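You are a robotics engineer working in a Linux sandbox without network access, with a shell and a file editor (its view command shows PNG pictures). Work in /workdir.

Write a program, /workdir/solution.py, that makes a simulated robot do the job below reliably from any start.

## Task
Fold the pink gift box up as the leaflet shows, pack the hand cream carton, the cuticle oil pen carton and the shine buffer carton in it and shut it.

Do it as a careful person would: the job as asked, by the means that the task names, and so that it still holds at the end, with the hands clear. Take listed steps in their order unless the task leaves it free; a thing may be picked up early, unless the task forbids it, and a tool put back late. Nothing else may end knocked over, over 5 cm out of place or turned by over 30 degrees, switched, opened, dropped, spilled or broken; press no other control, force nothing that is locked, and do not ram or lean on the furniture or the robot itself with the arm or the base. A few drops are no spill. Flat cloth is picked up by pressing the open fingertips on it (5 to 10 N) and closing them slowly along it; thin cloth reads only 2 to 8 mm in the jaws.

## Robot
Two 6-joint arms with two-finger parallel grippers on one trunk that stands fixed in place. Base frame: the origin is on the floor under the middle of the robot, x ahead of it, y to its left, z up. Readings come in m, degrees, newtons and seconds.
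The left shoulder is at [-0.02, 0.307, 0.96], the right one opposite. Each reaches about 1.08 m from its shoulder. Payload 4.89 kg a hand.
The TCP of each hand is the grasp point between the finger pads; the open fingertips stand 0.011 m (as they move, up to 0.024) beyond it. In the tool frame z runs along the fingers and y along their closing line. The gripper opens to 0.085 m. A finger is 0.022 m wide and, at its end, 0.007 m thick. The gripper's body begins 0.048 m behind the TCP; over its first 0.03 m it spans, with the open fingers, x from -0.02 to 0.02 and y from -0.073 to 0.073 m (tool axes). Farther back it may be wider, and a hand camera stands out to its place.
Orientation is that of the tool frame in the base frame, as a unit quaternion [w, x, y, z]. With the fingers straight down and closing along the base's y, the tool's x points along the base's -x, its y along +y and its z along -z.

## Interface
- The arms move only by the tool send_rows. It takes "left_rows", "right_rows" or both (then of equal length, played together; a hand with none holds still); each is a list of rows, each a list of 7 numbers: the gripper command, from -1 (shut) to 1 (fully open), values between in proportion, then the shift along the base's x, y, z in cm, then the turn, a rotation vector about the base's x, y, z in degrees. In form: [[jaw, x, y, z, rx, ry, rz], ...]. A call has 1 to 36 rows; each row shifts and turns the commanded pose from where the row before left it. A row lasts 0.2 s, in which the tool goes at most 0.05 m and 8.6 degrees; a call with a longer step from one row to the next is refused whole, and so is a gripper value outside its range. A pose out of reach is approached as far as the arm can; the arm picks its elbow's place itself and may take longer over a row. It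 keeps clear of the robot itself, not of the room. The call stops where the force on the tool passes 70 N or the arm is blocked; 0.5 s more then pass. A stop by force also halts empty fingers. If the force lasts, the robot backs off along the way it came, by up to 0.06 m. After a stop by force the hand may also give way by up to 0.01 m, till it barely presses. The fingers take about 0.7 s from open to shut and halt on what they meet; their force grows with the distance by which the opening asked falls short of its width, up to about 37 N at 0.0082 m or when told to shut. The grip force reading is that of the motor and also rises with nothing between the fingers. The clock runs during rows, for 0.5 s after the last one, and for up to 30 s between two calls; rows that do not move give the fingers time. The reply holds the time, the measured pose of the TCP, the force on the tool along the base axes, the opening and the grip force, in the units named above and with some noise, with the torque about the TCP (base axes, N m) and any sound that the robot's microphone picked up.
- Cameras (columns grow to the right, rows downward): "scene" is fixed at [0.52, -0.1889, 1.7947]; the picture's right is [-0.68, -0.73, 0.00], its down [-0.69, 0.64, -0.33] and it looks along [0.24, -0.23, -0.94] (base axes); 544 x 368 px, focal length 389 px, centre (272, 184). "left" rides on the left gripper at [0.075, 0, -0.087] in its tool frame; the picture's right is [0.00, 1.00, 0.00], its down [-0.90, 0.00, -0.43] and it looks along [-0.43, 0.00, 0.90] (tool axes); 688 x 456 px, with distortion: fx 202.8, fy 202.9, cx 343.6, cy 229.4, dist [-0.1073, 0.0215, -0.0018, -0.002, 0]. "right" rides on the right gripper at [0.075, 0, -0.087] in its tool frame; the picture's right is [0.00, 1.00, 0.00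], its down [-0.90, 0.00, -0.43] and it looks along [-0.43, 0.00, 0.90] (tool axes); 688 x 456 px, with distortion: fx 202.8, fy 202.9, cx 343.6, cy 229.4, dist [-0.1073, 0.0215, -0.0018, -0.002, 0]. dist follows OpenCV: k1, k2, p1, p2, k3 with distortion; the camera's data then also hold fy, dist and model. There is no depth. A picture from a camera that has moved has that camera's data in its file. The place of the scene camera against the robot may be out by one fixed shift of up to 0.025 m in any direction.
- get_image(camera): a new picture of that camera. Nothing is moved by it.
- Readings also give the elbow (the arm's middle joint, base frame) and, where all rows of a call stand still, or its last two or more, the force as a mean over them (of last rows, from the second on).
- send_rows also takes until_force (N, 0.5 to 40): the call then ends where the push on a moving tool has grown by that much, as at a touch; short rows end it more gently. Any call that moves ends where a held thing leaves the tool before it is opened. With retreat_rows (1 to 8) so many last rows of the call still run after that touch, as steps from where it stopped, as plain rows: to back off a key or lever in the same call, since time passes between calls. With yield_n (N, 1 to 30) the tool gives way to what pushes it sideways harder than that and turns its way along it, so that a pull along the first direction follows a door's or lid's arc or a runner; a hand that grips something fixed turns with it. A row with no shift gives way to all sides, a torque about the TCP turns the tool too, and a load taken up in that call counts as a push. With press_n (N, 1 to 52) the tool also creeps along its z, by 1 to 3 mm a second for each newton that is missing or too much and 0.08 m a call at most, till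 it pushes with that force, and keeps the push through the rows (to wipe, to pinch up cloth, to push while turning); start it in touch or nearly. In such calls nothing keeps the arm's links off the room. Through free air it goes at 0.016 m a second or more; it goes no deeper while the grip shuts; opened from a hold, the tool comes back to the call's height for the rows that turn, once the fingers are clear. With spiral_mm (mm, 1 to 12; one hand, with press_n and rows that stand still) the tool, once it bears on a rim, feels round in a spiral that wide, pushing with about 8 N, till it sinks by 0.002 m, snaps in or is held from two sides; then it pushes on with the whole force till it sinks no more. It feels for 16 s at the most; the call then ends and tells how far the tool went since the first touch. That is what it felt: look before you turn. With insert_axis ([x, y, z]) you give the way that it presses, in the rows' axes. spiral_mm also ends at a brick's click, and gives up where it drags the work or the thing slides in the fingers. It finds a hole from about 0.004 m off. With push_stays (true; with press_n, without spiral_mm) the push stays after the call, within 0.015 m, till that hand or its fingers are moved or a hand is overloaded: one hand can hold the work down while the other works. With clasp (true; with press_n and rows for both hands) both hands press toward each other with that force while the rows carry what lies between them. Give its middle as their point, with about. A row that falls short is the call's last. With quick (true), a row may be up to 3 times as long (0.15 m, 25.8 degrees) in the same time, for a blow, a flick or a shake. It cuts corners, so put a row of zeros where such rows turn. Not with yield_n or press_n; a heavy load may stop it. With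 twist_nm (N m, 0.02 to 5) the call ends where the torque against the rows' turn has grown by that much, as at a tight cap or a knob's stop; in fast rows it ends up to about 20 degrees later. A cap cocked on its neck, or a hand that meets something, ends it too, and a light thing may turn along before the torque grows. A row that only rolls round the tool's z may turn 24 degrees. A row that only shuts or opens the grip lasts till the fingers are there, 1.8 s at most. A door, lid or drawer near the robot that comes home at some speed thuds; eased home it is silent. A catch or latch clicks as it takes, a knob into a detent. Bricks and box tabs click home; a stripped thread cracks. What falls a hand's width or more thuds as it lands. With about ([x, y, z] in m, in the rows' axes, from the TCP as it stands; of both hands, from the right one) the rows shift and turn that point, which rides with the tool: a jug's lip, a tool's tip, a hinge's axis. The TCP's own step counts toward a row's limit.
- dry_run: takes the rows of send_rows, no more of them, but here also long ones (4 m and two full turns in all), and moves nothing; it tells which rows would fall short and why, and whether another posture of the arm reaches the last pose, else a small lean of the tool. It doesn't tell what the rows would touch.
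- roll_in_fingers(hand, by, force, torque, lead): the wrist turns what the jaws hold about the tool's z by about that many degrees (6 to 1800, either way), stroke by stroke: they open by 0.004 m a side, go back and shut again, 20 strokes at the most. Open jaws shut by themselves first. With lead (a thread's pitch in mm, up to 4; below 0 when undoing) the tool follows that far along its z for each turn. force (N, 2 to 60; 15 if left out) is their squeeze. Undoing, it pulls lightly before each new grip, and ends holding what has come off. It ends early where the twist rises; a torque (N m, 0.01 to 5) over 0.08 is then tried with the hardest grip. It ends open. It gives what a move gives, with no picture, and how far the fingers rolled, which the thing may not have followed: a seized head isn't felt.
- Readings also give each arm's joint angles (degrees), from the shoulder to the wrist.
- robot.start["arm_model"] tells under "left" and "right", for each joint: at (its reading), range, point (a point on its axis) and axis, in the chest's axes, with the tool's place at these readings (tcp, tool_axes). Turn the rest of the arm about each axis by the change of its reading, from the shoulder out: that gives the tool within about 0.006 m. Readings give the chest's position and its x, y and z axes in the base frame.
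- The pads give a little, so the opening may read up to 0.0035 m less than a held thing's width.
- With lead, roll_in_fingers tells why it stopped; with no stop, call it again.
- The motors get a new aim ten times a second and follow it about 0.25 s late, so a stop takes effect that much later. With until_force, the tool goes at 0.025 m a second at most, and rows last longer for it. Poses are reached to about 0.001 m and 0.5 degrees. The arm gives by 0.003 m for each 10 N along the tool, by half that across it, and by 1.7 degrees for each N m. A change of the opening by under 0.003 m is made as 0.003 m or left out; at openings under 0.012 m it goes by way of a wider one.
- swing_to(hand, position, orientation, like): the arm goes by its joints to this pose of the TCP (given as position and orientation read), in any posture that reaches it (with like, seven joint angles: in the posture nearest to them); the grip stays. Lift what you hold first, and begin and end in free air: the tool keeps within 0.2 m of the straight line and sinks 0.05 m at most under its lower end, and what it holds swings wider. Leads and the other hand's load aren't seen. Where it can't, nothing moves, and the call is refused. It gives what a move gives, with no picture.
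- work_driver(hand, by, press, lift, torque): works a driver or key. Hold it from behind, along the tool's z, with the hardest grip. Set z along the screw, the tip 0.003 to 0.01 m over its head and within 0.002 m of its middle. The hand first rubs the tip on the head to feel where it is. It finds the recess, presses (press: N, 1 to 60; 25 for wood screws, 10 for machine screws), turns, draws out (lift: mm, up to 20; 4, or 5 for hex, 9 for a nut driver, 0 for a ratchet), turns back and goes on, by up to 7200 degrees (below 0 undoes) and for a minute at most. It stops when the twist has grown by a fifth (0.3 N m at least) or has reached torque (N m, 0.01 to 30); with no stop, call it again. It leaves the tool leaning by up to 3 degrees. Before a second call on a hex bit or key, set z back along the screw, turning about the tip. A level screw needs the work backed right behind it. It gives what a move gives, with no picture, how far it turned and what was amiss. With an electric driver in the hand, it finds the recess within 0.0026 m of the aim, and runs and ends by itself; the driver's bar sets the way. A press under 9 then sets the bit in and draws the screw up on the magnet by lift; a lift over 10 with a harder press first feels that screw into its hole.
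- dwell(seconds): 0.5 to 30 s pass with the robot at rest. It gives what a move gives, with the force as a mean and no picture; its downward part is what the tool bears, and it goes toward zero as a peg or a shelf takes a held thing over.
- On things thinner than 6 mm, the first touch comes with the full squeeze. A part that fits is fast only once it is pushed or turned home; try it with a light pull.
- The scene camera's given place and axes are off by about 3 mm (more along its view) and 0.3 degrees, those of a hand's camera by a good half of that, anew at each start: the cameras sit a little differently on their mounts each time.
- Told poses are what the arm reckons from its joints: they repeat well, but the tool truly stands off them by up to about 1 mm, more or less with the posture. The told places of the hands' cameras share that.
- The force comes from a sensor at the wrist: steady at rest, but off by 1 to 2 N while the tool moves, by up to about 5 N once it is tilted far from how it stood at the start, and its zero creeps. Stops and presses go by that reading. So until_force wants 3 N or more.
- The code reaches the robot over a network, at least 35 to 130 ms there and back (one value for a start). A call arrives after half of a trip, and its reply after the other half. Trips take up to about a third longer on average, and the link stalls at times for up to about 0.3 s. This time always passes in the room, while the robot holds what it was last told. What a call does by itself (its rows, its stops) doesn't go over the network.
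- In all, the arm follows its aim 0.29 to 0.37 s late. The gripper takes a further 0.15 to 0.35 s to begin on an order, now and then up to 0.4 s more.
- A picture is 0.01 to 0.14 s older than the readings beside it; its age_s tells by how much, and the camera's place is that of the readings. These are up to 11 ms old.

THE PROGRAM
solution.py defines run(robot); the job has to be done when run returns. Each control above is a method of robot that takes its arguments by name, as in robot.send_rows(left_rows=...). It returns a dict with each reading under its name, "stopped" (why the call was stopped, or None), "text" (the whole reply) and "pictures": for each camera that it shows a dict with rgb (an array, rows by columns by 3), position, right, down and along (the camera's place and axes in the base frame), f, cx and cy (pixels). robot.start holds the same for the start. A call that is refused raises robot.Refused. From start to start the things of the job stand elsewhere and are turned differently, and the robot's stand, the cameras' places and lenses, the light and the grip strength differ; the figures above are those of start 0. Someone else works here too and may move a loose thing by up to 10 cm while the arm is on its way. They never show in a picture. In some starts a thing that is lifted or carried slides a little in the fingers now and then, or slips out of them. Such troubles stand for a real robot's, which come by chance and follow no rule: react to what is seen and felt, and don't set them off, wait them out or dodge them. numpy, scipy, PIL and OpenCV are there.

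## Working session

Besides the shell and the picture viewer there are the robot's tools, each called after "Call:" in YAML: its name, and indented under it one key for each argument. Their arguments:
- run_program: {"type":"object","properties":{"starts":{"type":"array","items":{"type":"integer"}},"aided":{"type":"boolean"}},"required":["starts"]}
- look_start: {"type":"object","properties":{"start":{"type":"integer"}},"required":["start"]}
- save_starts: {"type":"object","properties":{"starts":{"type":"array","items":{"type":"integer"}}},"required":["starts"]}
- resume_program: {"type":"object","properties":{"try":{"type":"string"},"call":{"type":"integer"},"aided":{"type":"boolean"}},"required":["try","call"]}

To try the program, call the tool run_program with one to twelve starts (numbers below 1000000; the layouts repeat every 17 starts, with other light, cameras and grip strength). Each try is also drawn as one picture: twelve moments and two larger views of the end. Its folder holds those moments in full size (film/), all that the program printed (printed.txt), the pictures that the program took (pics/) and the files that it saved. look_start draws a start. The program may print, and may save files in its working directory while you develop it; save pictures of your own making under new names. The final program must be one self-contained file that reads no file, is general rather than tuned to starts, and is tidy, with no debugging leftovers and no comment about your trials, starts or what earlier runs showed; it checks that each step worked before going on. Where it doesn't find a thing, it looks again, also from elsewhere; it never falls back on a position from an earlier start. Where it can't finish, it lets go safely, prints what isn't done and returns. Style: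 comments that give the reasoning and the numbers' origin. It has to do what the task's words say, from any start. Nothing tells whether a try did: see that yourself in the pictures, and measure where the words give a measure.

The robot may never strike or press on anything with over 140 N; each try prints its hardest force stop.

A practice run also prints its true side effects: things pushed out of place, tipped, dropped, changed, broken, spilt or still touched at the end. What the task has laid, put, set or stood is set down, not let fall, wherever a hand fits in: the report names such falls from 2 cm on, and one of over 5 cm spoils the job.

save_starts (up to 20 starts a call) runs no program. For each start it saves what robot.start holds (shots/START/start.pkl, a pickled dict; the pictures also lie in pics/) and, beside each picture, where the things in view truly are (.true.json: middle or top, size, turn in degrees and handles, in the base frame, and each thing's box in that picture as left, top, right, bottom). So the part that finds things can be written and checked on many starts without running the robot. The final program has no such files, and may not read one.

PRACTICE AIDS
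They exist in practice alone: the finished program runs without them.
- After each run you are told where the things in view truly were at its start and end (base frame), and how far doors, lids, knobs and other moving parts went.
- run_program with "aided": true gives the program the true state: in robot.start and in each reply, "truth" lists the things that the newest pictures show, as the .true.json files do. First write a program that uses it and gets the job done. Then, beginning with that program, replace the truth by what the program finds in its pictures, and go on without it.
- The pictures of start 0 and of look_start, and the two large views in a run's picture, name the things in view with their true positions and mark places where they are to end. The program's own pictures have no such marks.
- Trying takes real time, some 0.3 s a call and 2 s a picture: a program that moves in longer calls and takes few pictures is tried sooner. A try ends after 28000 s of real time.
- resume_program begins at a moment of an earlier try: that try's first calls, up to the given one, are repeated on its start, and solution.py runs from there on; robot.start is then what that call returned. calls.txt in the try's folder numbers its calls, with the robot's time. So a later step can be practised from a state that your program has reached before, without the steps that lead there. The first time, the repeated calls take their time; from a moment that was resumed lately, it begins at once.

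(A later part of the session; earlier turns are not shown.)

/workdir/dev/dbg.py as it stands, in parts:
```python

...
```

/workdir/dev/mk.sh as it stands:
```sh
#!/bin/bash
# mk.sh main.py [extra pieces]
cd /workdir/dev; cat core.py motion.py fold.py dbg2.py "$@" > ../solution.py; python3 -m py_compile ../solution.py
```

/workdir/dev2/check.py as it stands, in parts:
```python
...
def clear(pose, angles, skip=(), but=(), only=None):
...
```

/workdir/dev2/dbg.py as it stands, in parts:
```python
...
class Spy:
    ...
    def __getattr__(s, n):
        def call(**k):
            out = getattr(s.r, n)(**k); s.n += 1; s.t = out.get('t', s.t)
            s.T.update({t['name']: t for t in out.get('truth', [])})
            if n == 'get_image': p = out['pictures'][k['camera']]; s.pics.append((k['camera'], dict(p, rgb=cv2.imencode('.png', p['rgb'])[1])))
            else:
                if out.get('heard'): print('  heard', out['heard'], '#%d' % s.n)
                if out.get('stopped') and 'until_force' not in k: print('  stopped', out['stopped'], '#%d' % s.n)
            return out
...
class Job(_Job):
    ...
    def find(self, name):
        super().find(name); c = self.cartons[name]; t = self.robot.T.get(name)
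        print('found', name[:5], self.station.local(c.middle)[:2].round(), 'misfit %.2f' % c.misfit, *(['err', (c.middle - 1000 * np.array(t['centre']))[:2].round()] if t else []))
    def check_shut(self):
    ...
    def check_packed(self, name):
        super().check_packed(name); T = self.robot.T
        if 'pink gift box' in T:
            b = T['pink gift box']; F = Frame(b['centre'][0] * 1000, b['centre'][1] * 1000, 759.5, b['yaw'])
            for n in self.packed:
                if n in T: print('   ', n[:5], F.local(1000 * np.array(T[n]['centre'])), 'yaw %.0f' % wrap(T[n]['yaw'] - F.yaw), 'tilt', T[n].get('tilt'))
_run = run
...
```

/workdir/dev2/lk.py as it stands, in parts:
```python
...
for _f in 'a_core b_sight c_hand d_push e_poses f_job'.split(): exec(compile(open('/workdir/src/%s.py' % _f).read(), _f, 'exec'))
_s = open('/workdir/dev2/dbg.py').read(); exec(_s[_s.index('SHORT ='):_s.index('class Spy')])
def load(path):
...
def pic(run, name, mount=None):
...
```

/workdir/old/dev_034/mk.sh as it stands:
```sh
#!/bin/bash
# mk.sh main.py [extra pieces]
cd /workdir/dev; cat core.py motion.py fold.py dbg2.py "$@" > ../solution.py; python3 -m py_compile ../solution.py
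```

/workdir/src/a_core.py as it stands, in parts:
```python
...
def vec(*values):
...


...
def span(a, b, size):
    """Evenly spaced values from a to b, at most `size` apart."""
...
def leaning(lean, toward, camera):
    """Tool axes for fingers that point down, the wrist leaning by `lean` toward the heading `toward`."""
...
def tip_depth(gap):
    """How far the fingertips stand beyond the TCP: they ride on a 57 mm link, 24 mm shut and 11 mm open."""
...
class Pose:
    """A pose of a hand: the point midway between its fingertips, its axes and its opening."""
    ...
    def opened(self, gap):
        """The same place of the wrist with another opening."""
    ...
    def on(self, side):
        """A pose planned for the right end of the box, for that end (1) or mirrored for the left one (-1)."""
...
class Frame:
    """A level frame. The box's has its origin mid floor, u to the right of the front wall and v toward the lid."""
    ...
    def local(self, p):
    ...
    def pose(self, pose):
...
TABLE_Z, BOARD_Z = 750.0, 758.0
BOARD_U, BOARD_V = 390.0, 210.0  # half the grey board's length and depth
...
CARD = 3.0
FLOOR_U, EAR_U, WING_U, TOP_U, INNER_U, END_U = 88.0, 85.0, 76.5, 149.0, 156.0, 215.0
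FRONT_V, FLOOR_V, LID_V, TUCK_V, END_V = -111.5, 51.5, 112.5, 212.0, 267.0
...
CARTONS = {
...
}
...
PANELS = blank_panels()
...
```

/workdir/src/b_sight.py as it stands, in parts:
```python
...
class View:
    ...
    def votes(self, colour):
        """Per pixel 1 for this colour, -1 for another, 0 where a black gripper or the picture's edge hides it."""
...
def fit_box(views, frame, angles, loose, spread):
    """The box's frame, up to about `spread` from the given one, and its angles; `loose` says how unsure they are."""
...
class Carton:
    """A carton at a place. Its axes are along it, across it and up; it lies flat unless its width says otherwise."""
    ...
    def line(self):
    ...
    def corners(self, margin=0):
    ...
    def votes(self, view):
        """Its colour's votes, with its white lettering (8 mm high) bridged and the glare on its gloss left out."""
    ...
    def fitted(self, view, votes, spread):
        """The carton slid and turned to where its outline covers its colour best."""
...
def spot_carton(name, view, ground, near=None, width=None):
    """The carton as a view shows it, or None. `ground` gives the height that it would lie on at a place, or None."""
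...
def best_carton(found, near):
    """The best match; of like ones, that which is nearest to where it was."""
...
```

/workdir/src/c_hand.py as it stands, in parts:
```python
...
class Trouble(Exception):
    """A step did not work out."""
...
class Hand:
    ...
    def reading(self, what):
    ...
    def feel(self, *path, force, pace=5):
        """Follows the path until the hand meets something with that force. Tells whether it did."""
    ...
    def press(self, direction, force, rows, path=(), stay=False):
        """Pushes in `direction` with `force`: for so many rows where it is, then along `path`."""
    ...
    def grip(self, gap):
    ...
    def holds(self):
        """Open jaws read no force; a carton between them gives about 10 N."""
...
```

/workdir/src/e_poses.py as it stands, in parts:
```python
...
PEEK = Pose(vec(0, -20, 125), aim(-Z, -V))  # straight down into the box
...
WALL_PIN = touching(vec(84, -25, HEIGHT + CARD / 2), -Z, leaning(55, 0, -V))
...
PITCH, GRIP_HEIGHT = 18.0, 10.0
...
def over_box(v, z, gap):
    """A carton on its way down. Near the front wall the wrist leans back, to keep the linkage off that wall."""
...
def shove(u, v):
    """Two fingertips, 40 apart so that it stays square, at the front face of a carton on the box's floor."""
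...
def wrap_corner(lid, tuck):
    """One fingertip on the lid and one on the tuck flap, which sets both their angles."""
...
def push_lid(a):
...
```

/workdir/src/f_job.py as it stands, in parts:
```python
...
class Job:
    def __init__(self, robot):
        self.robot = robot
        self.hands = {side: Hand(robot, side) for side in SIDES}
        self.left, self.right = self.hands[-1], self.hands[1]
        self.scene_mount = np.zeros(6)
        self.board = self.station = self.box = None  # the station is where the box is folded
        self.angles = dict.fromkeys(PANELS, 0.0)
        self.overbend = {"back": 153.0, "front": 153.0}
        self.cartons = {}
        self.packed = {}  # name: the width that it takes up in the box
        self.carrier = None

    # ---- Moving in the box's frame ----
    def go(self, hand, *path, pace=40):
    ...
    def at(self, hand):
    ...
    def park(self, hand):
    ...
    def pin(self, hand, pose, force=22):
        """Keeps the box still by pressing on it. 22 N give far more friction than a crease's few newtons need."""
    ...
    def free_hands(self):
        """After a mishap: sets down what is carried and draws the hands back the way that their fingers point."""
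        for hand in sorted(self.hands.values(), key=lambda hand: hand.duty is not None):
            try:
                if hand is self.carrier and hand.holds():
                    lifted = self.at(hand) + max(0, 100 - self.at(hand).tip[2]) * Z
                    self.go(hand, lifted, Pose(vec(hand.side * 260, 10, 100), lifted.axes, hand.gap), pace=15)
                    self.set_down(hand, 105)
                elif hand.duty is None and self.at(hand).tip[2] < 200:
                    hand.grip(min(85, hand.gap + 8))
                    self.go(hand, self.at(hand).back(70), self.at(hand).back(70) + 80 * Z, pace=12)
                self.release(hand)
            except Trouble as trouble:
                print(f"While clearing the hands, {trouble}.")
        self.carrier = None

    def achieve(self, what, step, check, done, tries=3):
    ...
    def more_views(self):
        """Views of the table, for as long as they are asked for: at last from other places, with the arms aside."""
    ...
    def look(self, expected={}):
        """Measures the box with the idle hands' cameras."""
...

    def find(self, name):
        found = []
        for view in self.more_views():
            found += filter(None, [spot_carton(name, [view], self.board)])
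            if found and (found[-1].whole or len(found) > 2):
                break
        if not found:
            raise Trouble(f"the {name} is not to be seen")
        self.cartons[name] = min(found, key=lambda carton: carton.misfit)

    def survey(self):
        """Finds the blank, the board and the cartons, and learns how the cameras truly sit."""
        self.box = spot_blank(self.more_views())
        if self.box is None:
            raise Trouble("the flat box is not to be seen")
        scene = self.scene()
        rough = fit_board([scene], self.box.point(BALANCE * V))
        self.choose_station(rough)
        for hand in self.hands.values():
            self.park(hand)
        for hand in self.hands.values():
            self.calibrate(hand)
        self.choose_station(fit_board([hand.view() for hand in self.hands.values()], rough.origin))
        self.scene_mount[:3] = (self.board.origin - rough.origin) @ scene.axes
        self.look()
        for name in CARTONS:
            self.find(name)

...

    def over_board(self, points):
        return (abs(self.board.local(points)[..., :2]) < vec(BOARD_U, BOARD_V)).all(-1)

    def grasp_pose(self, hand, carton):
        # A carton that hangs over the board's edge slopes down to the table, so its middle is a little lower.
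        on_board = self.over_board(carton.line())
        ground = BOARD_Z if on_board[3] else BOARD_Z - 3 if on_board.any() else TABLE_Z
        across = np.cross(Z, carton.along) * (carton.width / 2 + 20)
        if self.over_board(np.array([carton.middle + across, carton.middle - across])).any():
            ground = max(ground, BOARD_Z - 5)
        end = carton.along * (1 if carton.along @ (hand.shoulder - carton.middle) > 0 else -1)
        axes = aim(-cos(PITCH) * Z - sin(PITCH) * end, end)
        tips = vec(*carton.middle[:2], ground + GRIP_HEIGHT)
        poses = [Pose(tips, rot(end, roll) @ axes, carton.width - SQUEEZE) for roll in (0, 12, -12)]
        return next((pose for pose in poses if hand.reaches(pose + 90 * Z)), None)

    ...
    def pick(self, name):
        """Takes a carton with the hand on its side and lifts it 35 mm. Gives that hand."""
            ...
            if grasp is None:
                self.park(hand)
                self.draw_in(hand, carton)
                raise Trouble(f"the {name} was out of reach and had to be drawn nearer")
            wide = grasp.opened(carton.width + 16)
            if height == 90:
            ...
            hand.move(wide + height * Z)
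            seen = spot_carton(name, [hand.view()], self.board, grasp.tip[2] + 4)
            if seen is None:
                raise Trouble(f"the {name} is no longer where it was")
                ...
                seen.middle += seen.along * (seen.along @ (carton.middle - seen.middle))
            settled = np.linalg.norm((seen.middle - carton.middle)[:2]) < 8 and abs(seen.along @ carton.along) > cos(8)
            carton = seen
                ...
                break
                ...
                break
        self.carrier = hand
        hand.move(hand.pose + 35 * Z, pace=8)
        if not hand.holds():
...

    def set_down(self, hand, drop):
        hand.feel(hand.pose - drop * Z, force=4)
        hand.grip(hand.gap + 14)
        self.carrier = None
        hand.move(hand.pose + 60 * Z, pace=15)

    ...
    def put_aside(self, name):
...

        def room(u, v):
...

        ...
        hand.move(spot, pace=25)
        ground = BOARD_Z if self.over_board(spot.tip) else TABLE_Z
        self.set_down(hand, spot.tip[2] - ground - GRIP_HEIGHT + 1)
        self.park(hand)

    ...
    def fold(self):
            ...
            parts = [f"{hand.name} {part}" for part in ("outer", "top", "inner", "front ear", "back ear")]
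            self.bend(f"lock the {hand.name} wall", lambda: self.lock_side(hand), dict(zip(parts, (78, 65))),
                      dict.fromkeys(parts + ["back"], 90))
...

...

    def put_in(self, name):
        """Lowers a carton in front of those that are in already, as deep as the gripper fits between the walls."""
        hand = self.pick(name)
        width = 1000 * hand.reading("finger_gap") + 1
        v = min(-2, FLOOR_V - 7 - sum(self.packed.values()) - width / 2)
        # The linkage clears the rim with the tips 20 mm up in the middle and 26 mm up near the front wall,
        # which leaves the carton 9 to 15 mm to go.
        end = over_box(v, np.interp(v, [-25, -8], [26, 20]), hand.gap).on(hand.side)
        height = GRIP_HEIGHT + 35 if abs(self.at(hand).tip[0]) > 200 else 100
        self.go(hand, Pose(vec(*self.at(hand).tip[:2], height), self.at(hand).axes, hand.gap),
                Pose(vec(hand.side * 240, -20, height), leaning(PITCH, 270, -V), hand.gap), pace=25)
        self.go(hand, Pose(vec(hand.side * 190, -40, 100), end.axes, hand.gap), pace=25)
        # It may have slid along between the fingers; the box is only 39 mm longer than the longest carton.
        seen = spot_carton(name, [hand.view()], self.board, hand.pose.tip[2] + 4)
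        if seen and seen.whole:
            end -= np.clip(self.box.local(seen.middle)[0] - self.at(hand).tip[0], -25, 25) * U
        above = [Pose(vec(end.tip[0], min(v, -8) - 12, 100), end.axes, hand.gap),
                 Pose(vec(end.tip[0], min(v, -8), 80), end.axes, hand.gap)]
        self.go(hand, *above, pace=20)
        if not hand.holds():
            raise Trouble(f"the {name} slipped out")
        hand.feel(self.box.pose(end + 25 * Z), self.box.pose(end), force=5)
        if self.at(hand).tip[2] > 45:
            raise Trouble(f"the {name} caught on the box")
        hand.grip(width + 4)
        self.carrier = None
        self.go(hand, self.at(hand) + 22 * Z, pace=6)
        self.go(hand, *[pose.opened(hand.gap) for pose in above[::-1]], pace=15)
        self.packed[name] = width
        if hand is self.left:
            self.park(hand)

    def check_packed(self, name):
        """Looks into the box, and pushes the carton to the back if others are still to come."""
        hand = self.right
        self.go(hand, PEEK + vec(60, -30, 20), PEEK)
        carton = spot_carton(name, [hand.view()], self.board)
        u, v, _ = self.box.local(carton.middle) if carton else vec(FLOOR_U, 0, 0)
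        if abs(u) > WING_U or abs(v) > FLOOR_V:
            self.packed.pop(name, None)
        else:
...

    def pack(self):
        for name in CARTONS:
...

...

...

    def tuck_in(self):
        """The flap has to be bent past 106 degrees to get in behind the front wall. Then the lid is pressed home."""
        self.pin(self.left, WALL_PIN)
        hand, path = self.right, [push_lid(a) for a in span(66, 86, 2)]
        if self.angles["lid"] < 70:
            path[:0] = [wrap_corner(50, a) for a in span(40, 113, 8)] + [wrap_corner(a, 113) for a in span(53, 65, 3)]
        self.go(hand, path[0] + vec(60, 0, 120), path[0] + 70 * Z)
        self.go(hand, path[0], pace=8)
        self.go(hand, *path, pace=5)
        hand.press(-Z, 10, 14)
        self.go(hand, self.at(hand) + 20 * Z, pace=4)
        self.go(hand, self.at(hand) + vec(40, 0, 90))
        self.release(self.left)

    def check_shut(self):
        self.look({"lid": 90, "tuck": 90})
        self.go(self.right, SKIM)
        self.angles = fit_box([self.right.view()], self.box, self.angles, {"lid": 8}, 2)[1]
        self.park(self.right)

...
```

```bash
cd /workdir && python3 - <<'E'
s=open('src/f_job.py').read()
s=s.replace('''        self.overbend = {"back": 153.0, "front": 153.0}
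        self.cartons = {}
        self.packed = {}  # name: the width that it takes up in the box
        self.carrier = None
''','''        self.overbend = {"back": 153.0, "front": 153.0, "tuck": 122.0}
        self.cartons = {}
        self.packed = {}  # name: the width that it takes up in the box
        self.filled_to = FLOOR_V  # v of the foremost carton's face in the box
''')
s=s.replace("if hand is self.carrier and hand.holds():","if hand.carrying and hand.holds():")
s=s.replace('''                print(f"While clearing the hands, {trouble}.")
        self.carrier = None
''','''                print(f"While clearing the hands, {trouble}.")
            hand.carrying = False
''')
a=s.index("    def find(self"); b=s.index("    def survey(self")
s=s[:a]+'''    def ground(self, point):
        """The height of the board or the table at a place, or None beyond the part of the table that is in reach."""
        u, v, _ = self.board.local(point)
        if abs(u) < BOARD_U and abs(v) < BOARD_V:
            return BOARD_Z
        return TABLE_Z if abs(u) < BOARD_U + 450 and -BOARD_V - 25 < v < BOARD_V + 70 else None

    def box_floor(self, point):
        return BOARD_Z + CARD if (abs(self.box.local(point)[:2]) < vec(WING_U, FLOOR_V)).all() else None

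    def find(self, name):
        near, found = self.cartons.get(name), []
        for view in self.more_views():
            found.append(spot_carton(name, view, self.ground, near))
            best = best_carton(found, near)
            if best and best.match > (0.8 if len(found) < 3 else 0.55):
                break
        if best is None:
            raise Trouble(f"the {name} is not to be seen")
        self.cartons[name] = best

'''+s[b:]
a=s.index("    def over_board(self"); b=s.index("        end = carton.along *")
s=s[:a]+'''    def grasp_pose(self, hand, carton):
        # A carton that hangs over the board's edge slopes down to the table, so its middle is a little lower.
        on_board = [self.ground(point) == BOARD_Z for point in carton.line()]
        ground = BOARD_Z if on_board[3] else BOARD_Z - 3 if any(on_board) else TABLE_Z
        if any(self.ground(carton.middle + reach * carton.axes[:, 1]) == BOARD_Z for reach in (-35, 35)):
            ground = max(ground, BOARD_Z - 5)  # a finger comes down over the board
'''+s[b:]
a=s.index("            seen = spot_carton(name, [hand.view()], self.board, grasp"); b=s.index("            settled =")
s=s[:a]+'''            seen = spot_carton(name, hand.view(), self.ground, carton)
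            if seen is None:
                raise Trouble(f"the {name} is no longer where it was")
'''+s[b:]
s=s.replace("        self.carrier = hand\n","        hand.carrying = True\n")
s=s.replace('''        hand.feel(hand.pose - drop * Z, force=4)
        hand.grip(hand.gap + 14)
        self.carrier = None
''','''        hand.feel(hand.pose - drop * Z, force=4)
        hand.grip(hand.gap + 14)
        hand.carrying = False
''')
s=s.replace('''        ground = BOARD_Z if self.over_board(spot.tip) else TABLE_Z
        self.set_down(hand, spot.tip[2] - ground - GRIP_HEIGHT + 1)
''','''        self.set_down(hand, spot.tip[2] - (self.ground(spot.tip) or TABLE_Z) - GRIP_HEIGHT + 1)
        self.cartons[name].middle = spot.tip
''')
s=s.replace("dict(zip(parts, (78, 65)))","dict(zip(parts, (76, 50)))")
a=s.index("    def put_in(self"); b=s.index("    def pack(self")
s=s[:a]+'''    def put_in(self, name):
        """Lowers a carton in front of those that are in already; on top of them, should there be no room."""
        hand = self.pick(name)
        width = 1000 * hand.reading("finger_gap") + 1
        height = GRIP_HEIGHT + 35 if abs(self.at(hand).tip[0]) > 200 else 90
        self.go(hand, Pose(vec(*self.at(hand).tip[:2], height), self.at(hand).axes, hand.gap),
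                Pose(vec(hand.side * 240, -20, height), leaning(PITCH, 270, -V), hand.gap), pace=25)
        self.go(hand, (over_box(0, 90, hand.gap) + vec(190, -35, 0)).on(hand.side), pace=25)
        # It may have slid along between the fingers, and the lid's wings leave the longest one only 13 mm each end.
        view, held = hand.view(), Carton(name, hand.pose.tip, self.box.axes, width)
        seen = held.fitted(view, held.votes(view), (10, 2, 2))
        slid = (seen.middle - held.middle) @ held.along if seen.match > 0.6 else 0

        v = min(-2, self.filled_to - 3 - width / 2)
        if v < -31:
            v = self.filled_to + 14
        # The linkage clears the rim with the tips 20 mm up in the middle and 26 mm up near the front wall,
        # which leaves the carton 9 to 15 mm to go.
        end = over_box(v, np.interp(v, [-25, -8], [26, 20]), hand.gap).on(hand.side) - np.clip(slid, -25, 25) * U
        above = [Pose(vec(end.tip[0], min(v, -20), 90), end.axes, hand.gap),
                 Pose(vec(end.tip[0], min(v, -8), 80), end.axes, hand.gap)]
        self.go(hand, *above, pace=20)
        if not hand.holds():
            raise Trouble(f"the {name} slipped out")
        hand.feel(self.box.pose(end + 25 * Z), self.box.pose(end), force=5)
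        if self.at(hand).tip[2] > 50:
            raise Trouble(f"the {name} caught on the box")
        hand.grip(width + 4)
        hand.carrying = False
        self.go(hand, self.at(hand) + 22 * Z, pace=6)
        self.go(hand, *[pose.opened(hand.gap) for pose in above[::-1]], pace=15)
        self.packed[name] = width
        if hand is self.left:
            self.park(hand)

    def shove_back(self, u, goal):
        """Pushes the cartons in the box back until the foremost one's face is at `goal`."""
        hand, path = self.right, [shove(u, v) for v in span(self.filled_to - 4, goal, 5)]
        self.go(hand, path[0] + 70 * Z)
        if not hand.feel(self.box.pose(path[0]), force=5) or self.at(hand).tip[2] < 13:
            hand.feel(*map(self.box.pose, path), force=6)
        self.go(hand, shove(u, np.clip(goal - 6, -26, 0)) + 15 * Z, shove(u, -15) + 70 * Z, pace=12)

    def check_packed(self, name):
        """Looks into the box, and makes room in front while other cartons are still to come."""
        filled_before = self.filled_to
        for shoves in range(3):
            self.go(self.right, PEEK + vec(60, -30, 20), PEEK)
            carton = spot_carton(name, self.right.view(), self.box_floor, width=self.packed.get(name))
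            if carton is None:
                self.packed.pop(name, None)
                break
            self.packed[name] = carton.width
            self.filled_to = self.box.local(carton.corners())[:, 1].min()
            if not shoves:
                self.filled_to = min(self.filled_to, filled_before)
            goal = FLOOR_V - 2.5 - sum(self.packed.values())
            # Beyond 22 mm from the middle there is no room for the fingers between a carton and the front wall.
            if len(self.packed) == len(CARTONS) or shoves == 2 or not -22 < self.filled_to < goal - 4:
                break
            self.shove_back(np.clip(self.box.local(carton.middle)[0], -10, 10), goal)
        self.go(self.right, PEEK + vec(60, -30, 20))
        self.look()

'''+s[b:]
a=s.index("    def tuck_in(self"); b=s.index("        hand.press(-Z, 10, 14)")
s=s[:a]+'''    def tuck_in(self):
        """Leads the flap in behind the front wall and presses the lid home.

        The flap has to be bent past 106 degrees to miss that wall, and it lags the fingers by up to 10.
        """
        self.pin(self.left, WALL_PIN)
        hand, bend, path = self.right, self.overbend["tuck"], [push_lid(a) for a in span(66, 74, 2)]
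        self.overbend["tuck"] += 5  # for a further try
        if self.angles["lid"] < 70:
            path[:0] = [wrap_corner(50, a) for a in span(40, bend, 8)] + [wrap_corner(a, bend) for a in span(53, 63, 3)]
        self.go(hand, path[0] + vec(60, 0, 120), path[0] + 70 * Z)
        self.go(hand, path[0], pace=8)
        if hand.feel(*map(self.box.pose, path), force=14):
            raise Trouble("the flap or a wing met the rim")
        self.go(hand, *map(push_lid, span(76, 86, 2)), pace=5)
'''+s[b:]
s=s.replace('''self.angles = fit_box([self.right.view()], self.box, self.angles, {"lid": 8}, 2)[1]''','''guess = {**self.angles, "lid": min(self.angles["lid"], 86)}
        self.angles = fit_box([self.right.view()], self.box, guess, {"lid": 8}, 2)[1]''')
open('src/f_job.py','w').write(s)

s=open('dev2/dbg.py').read()
s=s.replace("'misfit %.2f' % c.misfit","'%.2f' % c.match")
s=s.replace("if out.get('stopped') and 'until_force' not in k: print('  stopped', out['stopped'], '#%d' % s.n)","if out.get('stopped'): print('  stop', out['stopped'][15:65], '#%d' % s.n)")
s=s.replace("for n in self.packed:\n                if n in T: print('   ', n[:5],","for n in [name]:\n                if n in T: print('   ', n[:5], 'filled %.0f' % self.filled_to,")
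open('dev2/dbg.py','w').write(s)
E
cat > /tmp/t.py <<'E'
exec(open('/workdir/dev2/check.py').read())
from scipy.spatial.transform import Slerp
for bend in (113,122,127,132):
    A={k:90 for k in PANELS}; A['left wing']=A['right wing']=97
    seq=[wrap_corner(a,bend) for a in (50,56,60,63)]; a,b=seq[-1],push_lid(66)
    S=Slerp([0,1],Rotation.from_matrix([a.axes,b.axes]))
    for t in np.linspace(0,1,6):
        R=S(t).as_matrix(); g=a.gap+(b.gap-a.gap)*t; seq.append(Pose(a.tcp+(b.tcp-a.tcp)*t+R[:,2]*tip_depth(g),R,g))
    print(bend,[float(clear(p,A,only=('front',))[0]) for p in seq], 'gap',round(a.gap), 'lid', [float(clear(p,{**A,'lid':64,'tuck':bend},only=('lid',))[0]) for p in seq[4:]])
__name__='x'; exec(open('/workdir/dev2/lk.py').read())
for run,nm,name in [('040_start2','341_left','hand cream carton'),('040_start5','362_left','hand cream carton'),('040_start2','372_right','shine buffer carton'),('040_start5','391_right','shine buffer carton')]:
    v,S=pic(run,nm); box=Frame(*S[2]); pos,ax=v.told
    M=np.array([[0,1,0],[-0.9,0,-0.43],[-0.43,0,0.9]]).T; R=ax@M.T; tip=pos-R@vec(75,0,-87)+R[:,2]*23.5
    for off in (0,15,-15):
        held=Carton(name,tip+off*box.axes[:,0],box.axes); seen=held.fitted(v,held.votes(v),(10,2,2)); print(box.axes.T@(seen.middle-tip),'%.2f'%seen.match,end='; ')
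    print()
for run,nm,name,F in [('040_start5','370_right','hand cream carton',Frame(735,-143,759.5,-87)),('040_start2','349_right','hand cream carton',Frame(723,-153,759.5,-88)),('040_start2','379_right','shine buffer carton',Frame(724,-154,759.5,-88)),('040_start2','404_right','cuticle oil pen carton',Frame(724,-154,759.5,-88))]:
    v,S=pic(run,nm); c=spot_carton(name,v,lambda p: 761 if (abs(F.local(p)[:2])<vec(76,51)).all() else None); print(F.local(c.middle),'%.2f'%c.match)
E
python3 /tmp/t.py
```

```text
113 [27.8, 17.7, 10.7, 5.5, 5.5, 0.6, -3.0, -0.9, 2.6, 6.5] gap 36 lid [1.7, 0.8, 0.2, -0.6, -1.4, -2.3]
122 [26.5, 16.2, 9.5, 4.8, 4.8, -1.3, -3.8, -2.8, 1.4, 6.5] gap 32 lid [1.7, 0.9, 0.0, -0.8, -1.6, -2.3]
127 [26.3, 16.6, 10.6, 6.1, 6.1, -0.9, -3.0, -3.4, 0.7, 6.5] gap 30 lid [1.6, 0.7, -0.1, -0.9, -1.6, -2.3]
132 [26.8, 17.8, 11.7, 7.0, 7.0, 0.0, -2.6, -4.1, 0.1, 6.5] gap 29 lid [1.4, 0.6, -0.2, -1.0, -1.7, -2.3]
[ 0.8 -0.   0. ] 0.95; [0.6 0.4 0. ] 0.95; [0.7 0.2 0. ] 0.95; 
[ 0.1 -0.2  0. ] 0.96; [ 0.1 -0.1  0. ] 0.96; [ 0.2 -0.1  0. ] 0.96; 
[ 0.1 -2.1  0. ] 0.49; [0.1 2.4 0. ] 0.49; [0.1 3.3 0. ] 0.49; 
[ 0.8 -4.4  0. ] 0.52; [ 0.9 -4.4  0. ] 0.52; [ 0.8 -4.3  0. ] 0.52; 
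[-4.   2.9 10.5] 0.78
[-28.9  -4.1  10.5] 0.83
[-2.6 -0.9 10. ] 0.79
[ -2.4 -28.5  10. ] 0.50
```

```bash
cd /workdir; wc -l src/*.py; cat src/mk.sh; cat src/a_core.py
```

```text
  205 src/a_core.py
  228 src/b_sight.py
  108 src/c_hand.py
   97 src/d_push.py
  147 src/e_poses.py
  647 src/f_job.py
 1432 total
#!/bin/bash
# mk.sh [debug pieces]
cd /workdir/src; cat a_core.py b_sight.py c_hand.py d_push.py e_poses.py f_job.py "$@" > ../solution.py; python3 -m py_compile ../solution.py; wc -l ../solution.py
"""Folds the pink gift box, packs the three cartons and shuts the lid.

The flat blank is too thin to pinch off the board, so it is first pushed until its front wall overhangs the
board's edge, where a fingertip can lever it up. Then it is folded in the leaflet's order: back and front wall,
ears, outer and inner side walls, lid wings and tuck flap. The cartons go in, and the lid is shut. After each step
the hands' cameras measure where the box stands and how its panels lie, and a step that did not take is repeated.

Lengths are in mm, angles in degrees and forces in N.
"""
import itertools
import math
import re

import cv2
import numpy as np
from scipy.spatial.transform import Rotation

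# ---------------------------------------------------------------------------------------------------------------
# Geometry
# ---------------------------------------------------------------------------------------------------------------

U, V, Z = np.eye(3)

# A fingertip, from the gripper's data: its width along the tool's x and its thickness along the closing line.
PAD_WIDTH, PAD_THICK = 22.0, 7.2


def vec(*values):
    return np.array(values, float)


def unit(v):
    return v / np.linalg.norm(v)


def sin(deg):
    return np.sin(np.radians(deg))


def cos(deg):
    return np.cos(np.radians(deg))


def wrap(deg):
    return (deg + 180) % 360 - 180


def rot(axis, deg):
    """The turn about a unit axis."""
    return cv2.Rodrigues(axis * math.radians(deg))[0]


def span(a, b, size):
    """Evenly spaced values from a to b, at most `size` apart."""
    return np.linspace(a, b, max(1, math.ceil(abs(b - a) / size)) + 1)


def aim(along, camera):
    """Tool axes with the fingers pointing along `along` and the camera on the side `camera`."""
    z = unit(along)
    x = unit(camera - z * (z @ camera))
    return np.column_stack([x, np.cross(z, x), z])


def leaning(lean, toward, camera):
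    """Tool axes for fingers that point down, the wrist leaning by `lean` toward the heading `toward`."""
    return aim(-vec(sin(lean) * cos(toward), sin(lean) * sin(toward), cos(lean)), camera)


def tip_depth(gap):
    """How far the fingertips stand beyond the TCP: they ride on a 57 mm link, 24 mm shut and 11 mm open."""
    return 24.1 + math.sqrt(57.15 ** 2 - (gap / 2 - 5.9) ** 2) - 56.85


class Pose:
    """A pose of a hand: the point midway between its fingertips, its axes and its opening."""

    def __init__(self, tip, axes, gap=0.0):
        self.tip, self.axes, self.gap = tip, axes, gap

    @property
    def tcp(self):
        return self.tip - self.axes[:, 2] * tip_depth(self.gap)

    def __add__(self, shift):
        return Pose(self.tip + shift, self.axes, self.gap)

    def __sub__(self, shift):
        return self + -shift

    def opened(self, gap):
        """The same place of the wrist with another opening."""
        return Pose(self.tcp + self.axes[:, 2] * tip_depth(gap), self.axes, gap)

    def back(self, by):
        return self - by * self.axes[:, 2]

    def on(self, side):
        """A pose planned for the right end of the box, for that end (1) or mirrored for the left one (-1)."""
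        flip = vec(side, 1, 1)
        return Pose(self.tip * flip, flip[:, None] * self.axes * vec(1, side, 1), self.gap)


def touching(point, direction, axes):
    """The shut hand whose fingertips, coming in `direction`, just touch the plane through `point`."""
    x, y, _ = abs(direction @ axes)
    return Pose(point - direction * (x * PAD_WIDTH / 2 + y * PAD_THICK), axes)


def one_finger(point, direction, axes, gap, other):
    """The open hand of which one fingertip touches like that, the other finger lying toward `other`."""
    x, y, _ = abs(direction @ axes)
    across = axes[:, 1] * np.sign(axes[:, 1] @ other)
    return Pose(point - direction * (x * PAD_WIDTH + y * PAD_THICK) / 2 + across * (gap + PAD_THICK) / 2, axes, gap)


class Frame:
    """A level frame. The box's has its origin mid floor, u to the right of the front wall and v toward the lid."""

    def __init__(self, x, y, z, yaw):
        self.origin, self.yaw, self.axes = vec(x, y, z), yaw, rot(Z, yaw)

    def point(self, p):
        return self.origin + p @ self.axes.T

    def local(self, p):
        return (p - self.origin) @ self.axes

    def pose(self, pose):
        return Pose(self.point(pose.tip), self.axes @ pose.axes, pose.gap)


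# ---------------------------------------------------------------------------------------------------------------
# The things of the job. Their sizes were measured on close pictures and by touch.
# ---------------------------------------------------------------------------------------------------------------

TABLE_Z, BOARD_Z = 750.0, 758.0
BOARD_U, BOARD_V = 390.0, 210.0  # half the grey board's length and depth

# The blank's creases and ends, from the middle of its floor. The creases lie in the middle of the card.
CARD = 3.0
FLOOR_U, EAR_U, WING_U, TOP_U, INNER_U, END_U = 88.0, 85.0, 76.5, 149.0, 156.0, 215.0
FRONT_V, FLOOR_V, LID_V, TUCK_V, END_V = -111.5, 51.5, 112.5, 212.0, 267.0
HEIGHT = LID_V - FLOOR_V
BALANCE = 53.0  # v of the flat blank's centre of area

# A colour is its hue, how far that may be off, and the saturation that parts it from the grey ground.
PINK = (348, 13, 0.115)
# Colour, length, width and thickness of each carton, in the order of packing: the widest goes in first.
CARTONS = {
    "hand cream carton": ((168, 16, 0.17), 105, 30, 18),
    "shine buffer carton": ((305, 14, 0.13), 92, 28, 17),
    "cuticle oil pen carton": ((43, 11, 0.2), 120, 22, 17),
}
SIDES = {1: "right", -1: "left"}


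def blank_panels():
    """name: (parent, a point of its crease, the crease's axis, its convex outline on the flat blank)."""
    def both(half):
        return np.array(half + [(-u, v) for u, v in reversed(half)], float)

    panels = {
        "floor": (None, None, None, both([(FLOOR_U, -FLOOR_V), (FLOOR_U, FLOOR_V)])),
        "front": ("floor", -FLOOR_V * V, -U, both([(EAR_U, FRONT_V), (EAR_U, -FLOOR_V)])),
        "back": ("floor", FLOOR_V * V, U, both([(EAR_U, FLOOR_V), (EAR_U, LID_V)])),
        "lid": ("back", LID_V * V, U, both([(WING_U, LID_V), (WING_U, TUCK_V)])),
        "tuck": ("lid", TUCK_V * V, U, both([(72.5, TUCK_V), (72.5, 247), (70, 257), (63, 264.5), (53, END_V)])),
    }
    ear = [(EAR_U, 54.5), (129, 54.5), (132, 58), (132, 95), (109, 108.5), (EAR_U, 110)]
    wing = [(WING_U, 115), (88, 117), (100, 123), (115, 136), (129, 157), (129, 186), (WING_U, 208)]
    for side, name in SIDES.items():
        for part, parent, crease, outline in (
                ("front ear", "front", EAR_U, [(u, -v) for u, v in ear]),
                ("back ear", "back", EAR_U, ear),
                ("outer", "floor", FLOOR_U, [(FLOOR_U, -52.5), (TOP_U, -52.5), (TOP_U, 52.5), (FLOOR_U, 52.5)]),
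                ("top", f"{name} outer", TOP_U, [(TOP_U, -49.5), (INNER_U, -49.5), (INNER_U, 49.5), (TOP_U, 49.5)]),
                ("inner", f"{name} top", INNER_U, [(INNER_U, -49), (END_U, -46.5), (END_U, 46.5), (INNER_U, 49)]),
                ("wing", "lid", WING_U, wing)):
            panels[f"{name} {part}"] = (parent, side * crease * U, -side * V, np.array(outline) * vec(side, 1))
    return panels


PANELS = blank_panels()


def placed(angles):
    """For each panel (R, t) that takes its points from the flat blank to their place at these crease angles."""
    out = {"floor": (np.eye(3), np.zeros(3))}
    for name, (parent, point, axis, _) in PANELS.items():
        if parent:
            (R, t), turn = out[parent], rot(axis, angles.get(name, 0.0))
            out[name] = (R @ turn, t + R @ (point - turn @ point))
    return out


def on_panel(name, u, v, angles, out=CARD / 2):
    """Where the blank's point (u, v) gets to; unless `out` says otherwise, on the box's outer face."""
    R, t = placed(angles)[name]
    return R @ vec(u, v, -out) + t


def inward(name, angles):
    """The direction in which a panel moves as it is folded further."""
    return placed(angles)[name][0][:, 2]
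```

```bash
cd /workdir; cat src/b_sight.py
```

```text
# ---------------------------------------------------------------------------------------------------------------
# Seeing. The box is measured by laying the outline of its model over the pink pixels.
# ---------------------------------------------------------------------------------------------------------------

class View:
    """A picture with its colour cast and its lens's distortion taken out, enlarged twofold for finer outlines."""

    def __init__(self, picture, mount=np.zeros(6)):
        rgb = picture["rgb"].astype(np.float32)
        self.told = 1000 * np.array(picture["position"]), np.column_stack(
            [picture[name] for name in ("right", "down", "along")])
        self.remount(mount)
        size = (round(2.2 * rgb.shape[1]), round(2.2 * rgb.shape[0]))
        self.f, self.centre = 2 * picture["f"], vec(*size) / 2
        # Most of the room is grey, so the picture's brighter half is taken as neutral, leaving out what is pinkish.
        brightness = rgb.sum(2)
        bright = cv2.blur(rgb, (5, 5))[brightness >= np.median(brightness)]
        redness = bright[:, 0] / bright[:, 1]
        rgb /= np.median(bright[redness < 1.1 * np.percentile(redness, 15)], axis=0)
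        lens = [[picture["f"], 0, picture["cx"] - 0.5], [0, picture.get("fy", picture["f"]), picture["cy"] - 0.5], Z]
        plain = [[self.f, 0, self.centre[0]], [0, self.f, self.centre[1]], Z]
        maps = cv2.initUndistortRectifyMap(np.array(lens), vec(*picture.get("dist", [0] * 5)), None,
                                           np.array(plain), size, cv2.CV_32FC1)
        self.hue, self.saturation, self.value = cv2.split(
            cv2.cvtColor(cv2.remap(rgb, *maps, cv2.INTER_LINEAR), cv2.COLOR_RGB2HSV))
        self.pink = self.votes(PINK)

    def remount(self, mount):
        """Corrects the camera's told place by a shift and a turn in its own axes."""
        position, axes = self.told
        self.position, self.axes = position + axes @ mount[:3], axes @ cv2.Rodrigues(np.radians(mount[3:]))[0]

    def pixels(self, points):
        p = (points - self.position) @ self.axes
        return self.centre + self.f * p[..., :2] / np.maximum(p[..., 2:], 20)

    def on_level(self, pixels, z):
        """Where the rays of these pixels meet the level z; far away for those that do not point down."""
        rays = np.c_[(pixels - self.centre) / self.f, np.ones(len(pixels))] @ self.axes.T
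        return self.position + rays * (z - self.position[2]) / np.minimum(rays[:, 2:], -0.01)

    def votes(self, colour):
        """Per pixel 1 for this colour, -1 for another, 0 where a black gripper or the picture's edge hides it."""
        hue, width, least = colour
        off = abs(wrap(self.hue - hue))
        votes = np.clip((self.saturation * cos(off) / least - 1) / 0.6, -1, 1)
        votes[(off - width) * self.saturation > 2.5] = -1  # the paler a pixel, the less certain its hue
        votes[(self.value < 0.12) | (self.value < 0.36) & (self.saturation < 0.3)] = 0
        return votes

    def patches(self, votes, z):
        """The patches with votes in favour, as rectangles on the level z: (middle, long side, short side, heading)."""
        found = []
        for contour in cv2.findContours((votes > 0).astype(np.uint8), cv2.RETR_EXTERNAL, cv2.CHAIN_APPROX_SIMPLE)[0]:
            if cv2.contourArea(contour) > 60:
                middle, (a, b), heading = cv2.minAreaRect(self.on_level(contour[:, 0], z)[:, :2].astype(np.float32))
                found.append((vec(*middle, z), max(a, b), min(a, b), heading if a > b else heading + 90))
        return found


def search(score, guess, spread, rounds=30):
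    """The best-scoring values near a guess: each round draws from the scatter of the last round's best quarter."""
    rng, mean, scatter = np.random.default_rng(0), np.array(guess, float), np.diag(np.square(spread))
    for _ in range(rounds):
        moves = rng.multivariate_normal(0 * mean, scatter, 12 + 4 * len(mean))
        best = moves[np.argsort([-score(mean + move) for move in moves])[:len(moves) // 4]]
        mean, scatter = mean + best.mean(0), 0.65 * scatter + 0.35 * best.T @ best / len(best)
    return mean


def enclosed(votes, outlines):
    """The sum of the votes within convex outlines."""
    corners = np.vstack(outlines)
    low = np.clip(corners.min(0), 0, votes.shape[::-1]).astype(int)
    high = np.clip(corners.max(0) + 2, 0, votes.shape[::-1]).astype(int)
    if (high <= low).any():
        return 0.0
    part = votes[low[1]:high[1], low[0]:high[0]]
    mask = np.zeros(part.shape, np.uint8)
    for outline in outlines:
        cv2.fillConvexPoly(mask, np.round((outline - low) * 16).astype(np.int32), 1, shift=4)
    return cv2.mean(part, mask)[0] * cv2.countNonZero(mask)


def box_outlines(view, frame, panels):
    """The panels in a picture, each with the face that it turns to the camera."""
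    eye = frame.local(view.position)
    return [view.pixels(frame.point(PANELS[name][3] @ R[:, :2].T + t + np.sign((eye - t) @ R[:, 2]) * CARD / 2 * R[:, 2]))
            for name, (R, t) in panels.items()]


def agreement(views, frame, angles):
    panels = placed(angles)
    return sum(enclosed(view.pink, box_outlines(view, frame, panels)) for view in views)


def pink_share(views, frame, angles):
    """How much of the model, as far as it is not hidden, is pink indeed."""
    seen = sum(enclosed(abs(view.pink), box_outlines(view, frame, placed(angles))) for view in views)
    return (1 + agreement(views, frame, angles) / (seen + 1)) / 2


def fit_box(views, frame, angles, loose, spread):
    """The box's frame, up to about `spread` from the given one, and its angles; `loose` says how unsure they are."""
    guess = vec(*frame.origin[:2], frame.yaw, *[angles[name] for name in loose])
    spreads = vec(spread, spread, spread / 3, *loose.values())

    def unpack(x):
        return Frame(x[0], x[1], frame.origin[2], x[2]), {**angles, **dict(zip(loose, x[3:]))}

    def score(x):
        # A pull toward the guess, slight at first, settles the angles that do not show in the outline.
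        off = np.square((x - guess) / spreads)[3:]
        return agreement(views, *unpack(x)) - np.sum(15 * off + 3 * off ** 2)

    return unpack(search(score, guess, spreads))


def fit_mount(views, frame):
    """How a hand's camera truly sits: the correction with which its views agree on the flat blank's place."""
    spreads = vec(3, 3, 0.5, 1.7, 1.7, 1.7, 0.17, 0.17, 0.17)  # the blank's, then the mount's stated errors

    def score(x):
        for view in views:
            view.remount(x[3:])
        place = Frame(*(frame.origin + vec(x[0], x[1], 0)), frame.yaw + x[2])
        return agreement(views, place, {}) - 10 * np.sum((x / spreads)[3:] ** 2)

    return search(score, 0 * spreads, spreads, 45)[3:]


def spot_blank(views):
    """Roughly where the flat blank lies: the big pink patch that its outline, turned any way, covers best."""
    for view in views:
        frames = [Frame(*(middle - rot(Z, yaw) @ (BALANCE * V))[:2], BOARD_Z + CARD / 2, yaw)
                  for middle, long, _, _ in view.patches(view.pink, BOARD_Z) if 250 < long < 550
                  for yaw in range(-180, 180, 8)]
        frames.sort(key=lambda frame: -agreement([view], frame, {}))
        frames = [fit_box([view], frame, {}, {}, 20)[0] for frame in frames[:3]]
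        best = max(frames, key=lambda frame: agreement([view], frame, {}), default=None)
        if best and pink_share([view], best, {}) > 0.85:
            return best
    return None


def fit_board(views, near):
    """The board's frame, v pointing away from the robot: the rectangle that is darker than the table round it."""
    along = np.linspace(-1, 1, 60)[:, None]
    sides = [(along * BOARD_U * U + s * BOARD_V * V, s * V) for s in (-1, 1)]
    sides += [(along[::2] * BOARD_V * V + s * BOARD_U * U, s * U) for s in (-1, 1)]
    rim = np.vstack([points for points, _ in sides])
    outward = np.vstack([points * 0 + normal for points, normal in sides])
    # Only grey counts: neither the things on the board nor the black grippers or the dark pad under its edge.
    greys = [np.where((view.saturation < 0.14) & (view.value > 0.4), cv2.blur(view.value, (3, 3)), np.nan)
             for view in views]

    def contrast(x, reach):
        points = Frame(x[0], x[1], BOARD_Z, x[2]).point(
            rim + np.multiply.outer([reach, -reach, reach / 3, -reach / 3], outward))
        total = 0.0
        for view, grey in zip(views, greys):
            seen = cv2.remap(grey, view.pixels(points).astype(np.float32), None, cv2.INTER_NEAREST, borderValue=np.nan)
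            total += np.nansum(np.clip(seen[::2] - seen[1::2], -0.08, 0.08))
        return total

    grid = [(near[0] + x, near[1] + y, yaw) for x in range(-150, 151, 15) for y in range(-240, 241, 15)
            for yaw in range(-99, -80, 3)]
    x = max(grid, key=lambda x: contrast(x, 20))
    x = search(lambda x: contrast(x, 15), x, (8, 8, 1.5), 10)
    x = search(lambda x: contrast(x, 6), x, (3, 3, 0.5), 15)
    return Frame(x[0], x[1], BOARD_Z, x[2])


class Carton:
    """A carton at a place. Its axes are along it, across it and up; it lies flat unless its width says otherwise."""

    def __init__(self, name, middle, axes, width=None):
        self.name, self.middle, self.axes, self.along = name, middle, axes, axes[:, 0]
        self.colour, self.length, wide, self.thick = CARTONS[name]
        self.width, self.height = (self.thick, wide) if width and width < (wide + self.thick) / 2 else (wide, self.thick)
        self.match = 0.0  # its outline's overlap with its colour, from 0 to 1

    def line(self):
        return self.middle + np.linspace(-0.5, 0.5, 7)[:, None] * self.length * self.along

    def corners(self, margin=0):
        half = vec(self.length, self.width, self.height) / 2 + margin * vec(1, 1, 0)
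        return self.middle + half * list(itertools.product((-1, 1), repeat=3)) @ self.axes.T

    def votes(self, view):
        """Its colour's votes, with its white lettering (8 mm high) bridged and the glare on its gloss left out."""
        size = int(np.clip(8 * view.f / (view.position[2] - self.middle[2]), 5, 31))
        votes = cv2.morphologyEx(view.votes(self.colour), cv2.MORPH_CLOSE, np.ones((size | 1, size | 1)))
        return np.where(view.value > 1.25, np.maximum(votes, 0), votes)

    def fitted(self, view, votes, spread):
        """The carton slid and turned to where its outline covers its colour best."""
        def at(x):
            return Carton(self.name, self.middle + self.axes[:, :2] @ x[:2], self.axes @ rot(Z, x[2]), self.width)

        def outline(carton, margin=0):
            return [cv2.convexHull(view.pixels(carton.corners(margin)).astype(np.float32))[:, 0]]

        best = at(search(lambda x: enclosed(votes, outline(at(x))), np.zeros(3), spread, 16))
        inside, around = (enclosed(np.maximum(votes, 0), outline(best, margin)) for margin in (0, 20))
        whole, seen = cv2.contourArea(outline(best)[0]), enclosed(abs(votes), outline(best))
        best.match = inside / (max(seen, (whole + seen) / 2) + around - inside + 1)  # what is hidden counts half
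        return best


def spot_carton(name, view, ground, near=None, width=None):
    """The carton as a view shows it, or None. `ground` gives the height that it would lie on at a place, or None."""
    probe = Carton(name, vec(0, 0, BOARD_Z + 10), np.eye(3), width)
    votes, found = probe.votes(view), []
    for middle, long, short, heading in view.patches(votes, probe.middle[2]):
        if 0.35 < long / probe.length < 1.6 and 8 < short < 80 and ground(middle):
            middle[2] = ground(middle) + probe.height / 2
            spread = (6 + max(0, probe.length - long) / 2, 5, 5)
            found.append(Carton(name, middle, rot(Z, heading), width).fitted(view, votes, spread))
    return best_carton(found, near)


def best_carton(found, near):
    """The best match; of like ones, that which is nearest to where it was."""
    return max((carton for carton in found if carton and carton.match > 0.3), default=None,
               key=lambda carton: carton.match - (np.linalg.norm(carton.middle - near.middle) / 1000 if near else 0))
```

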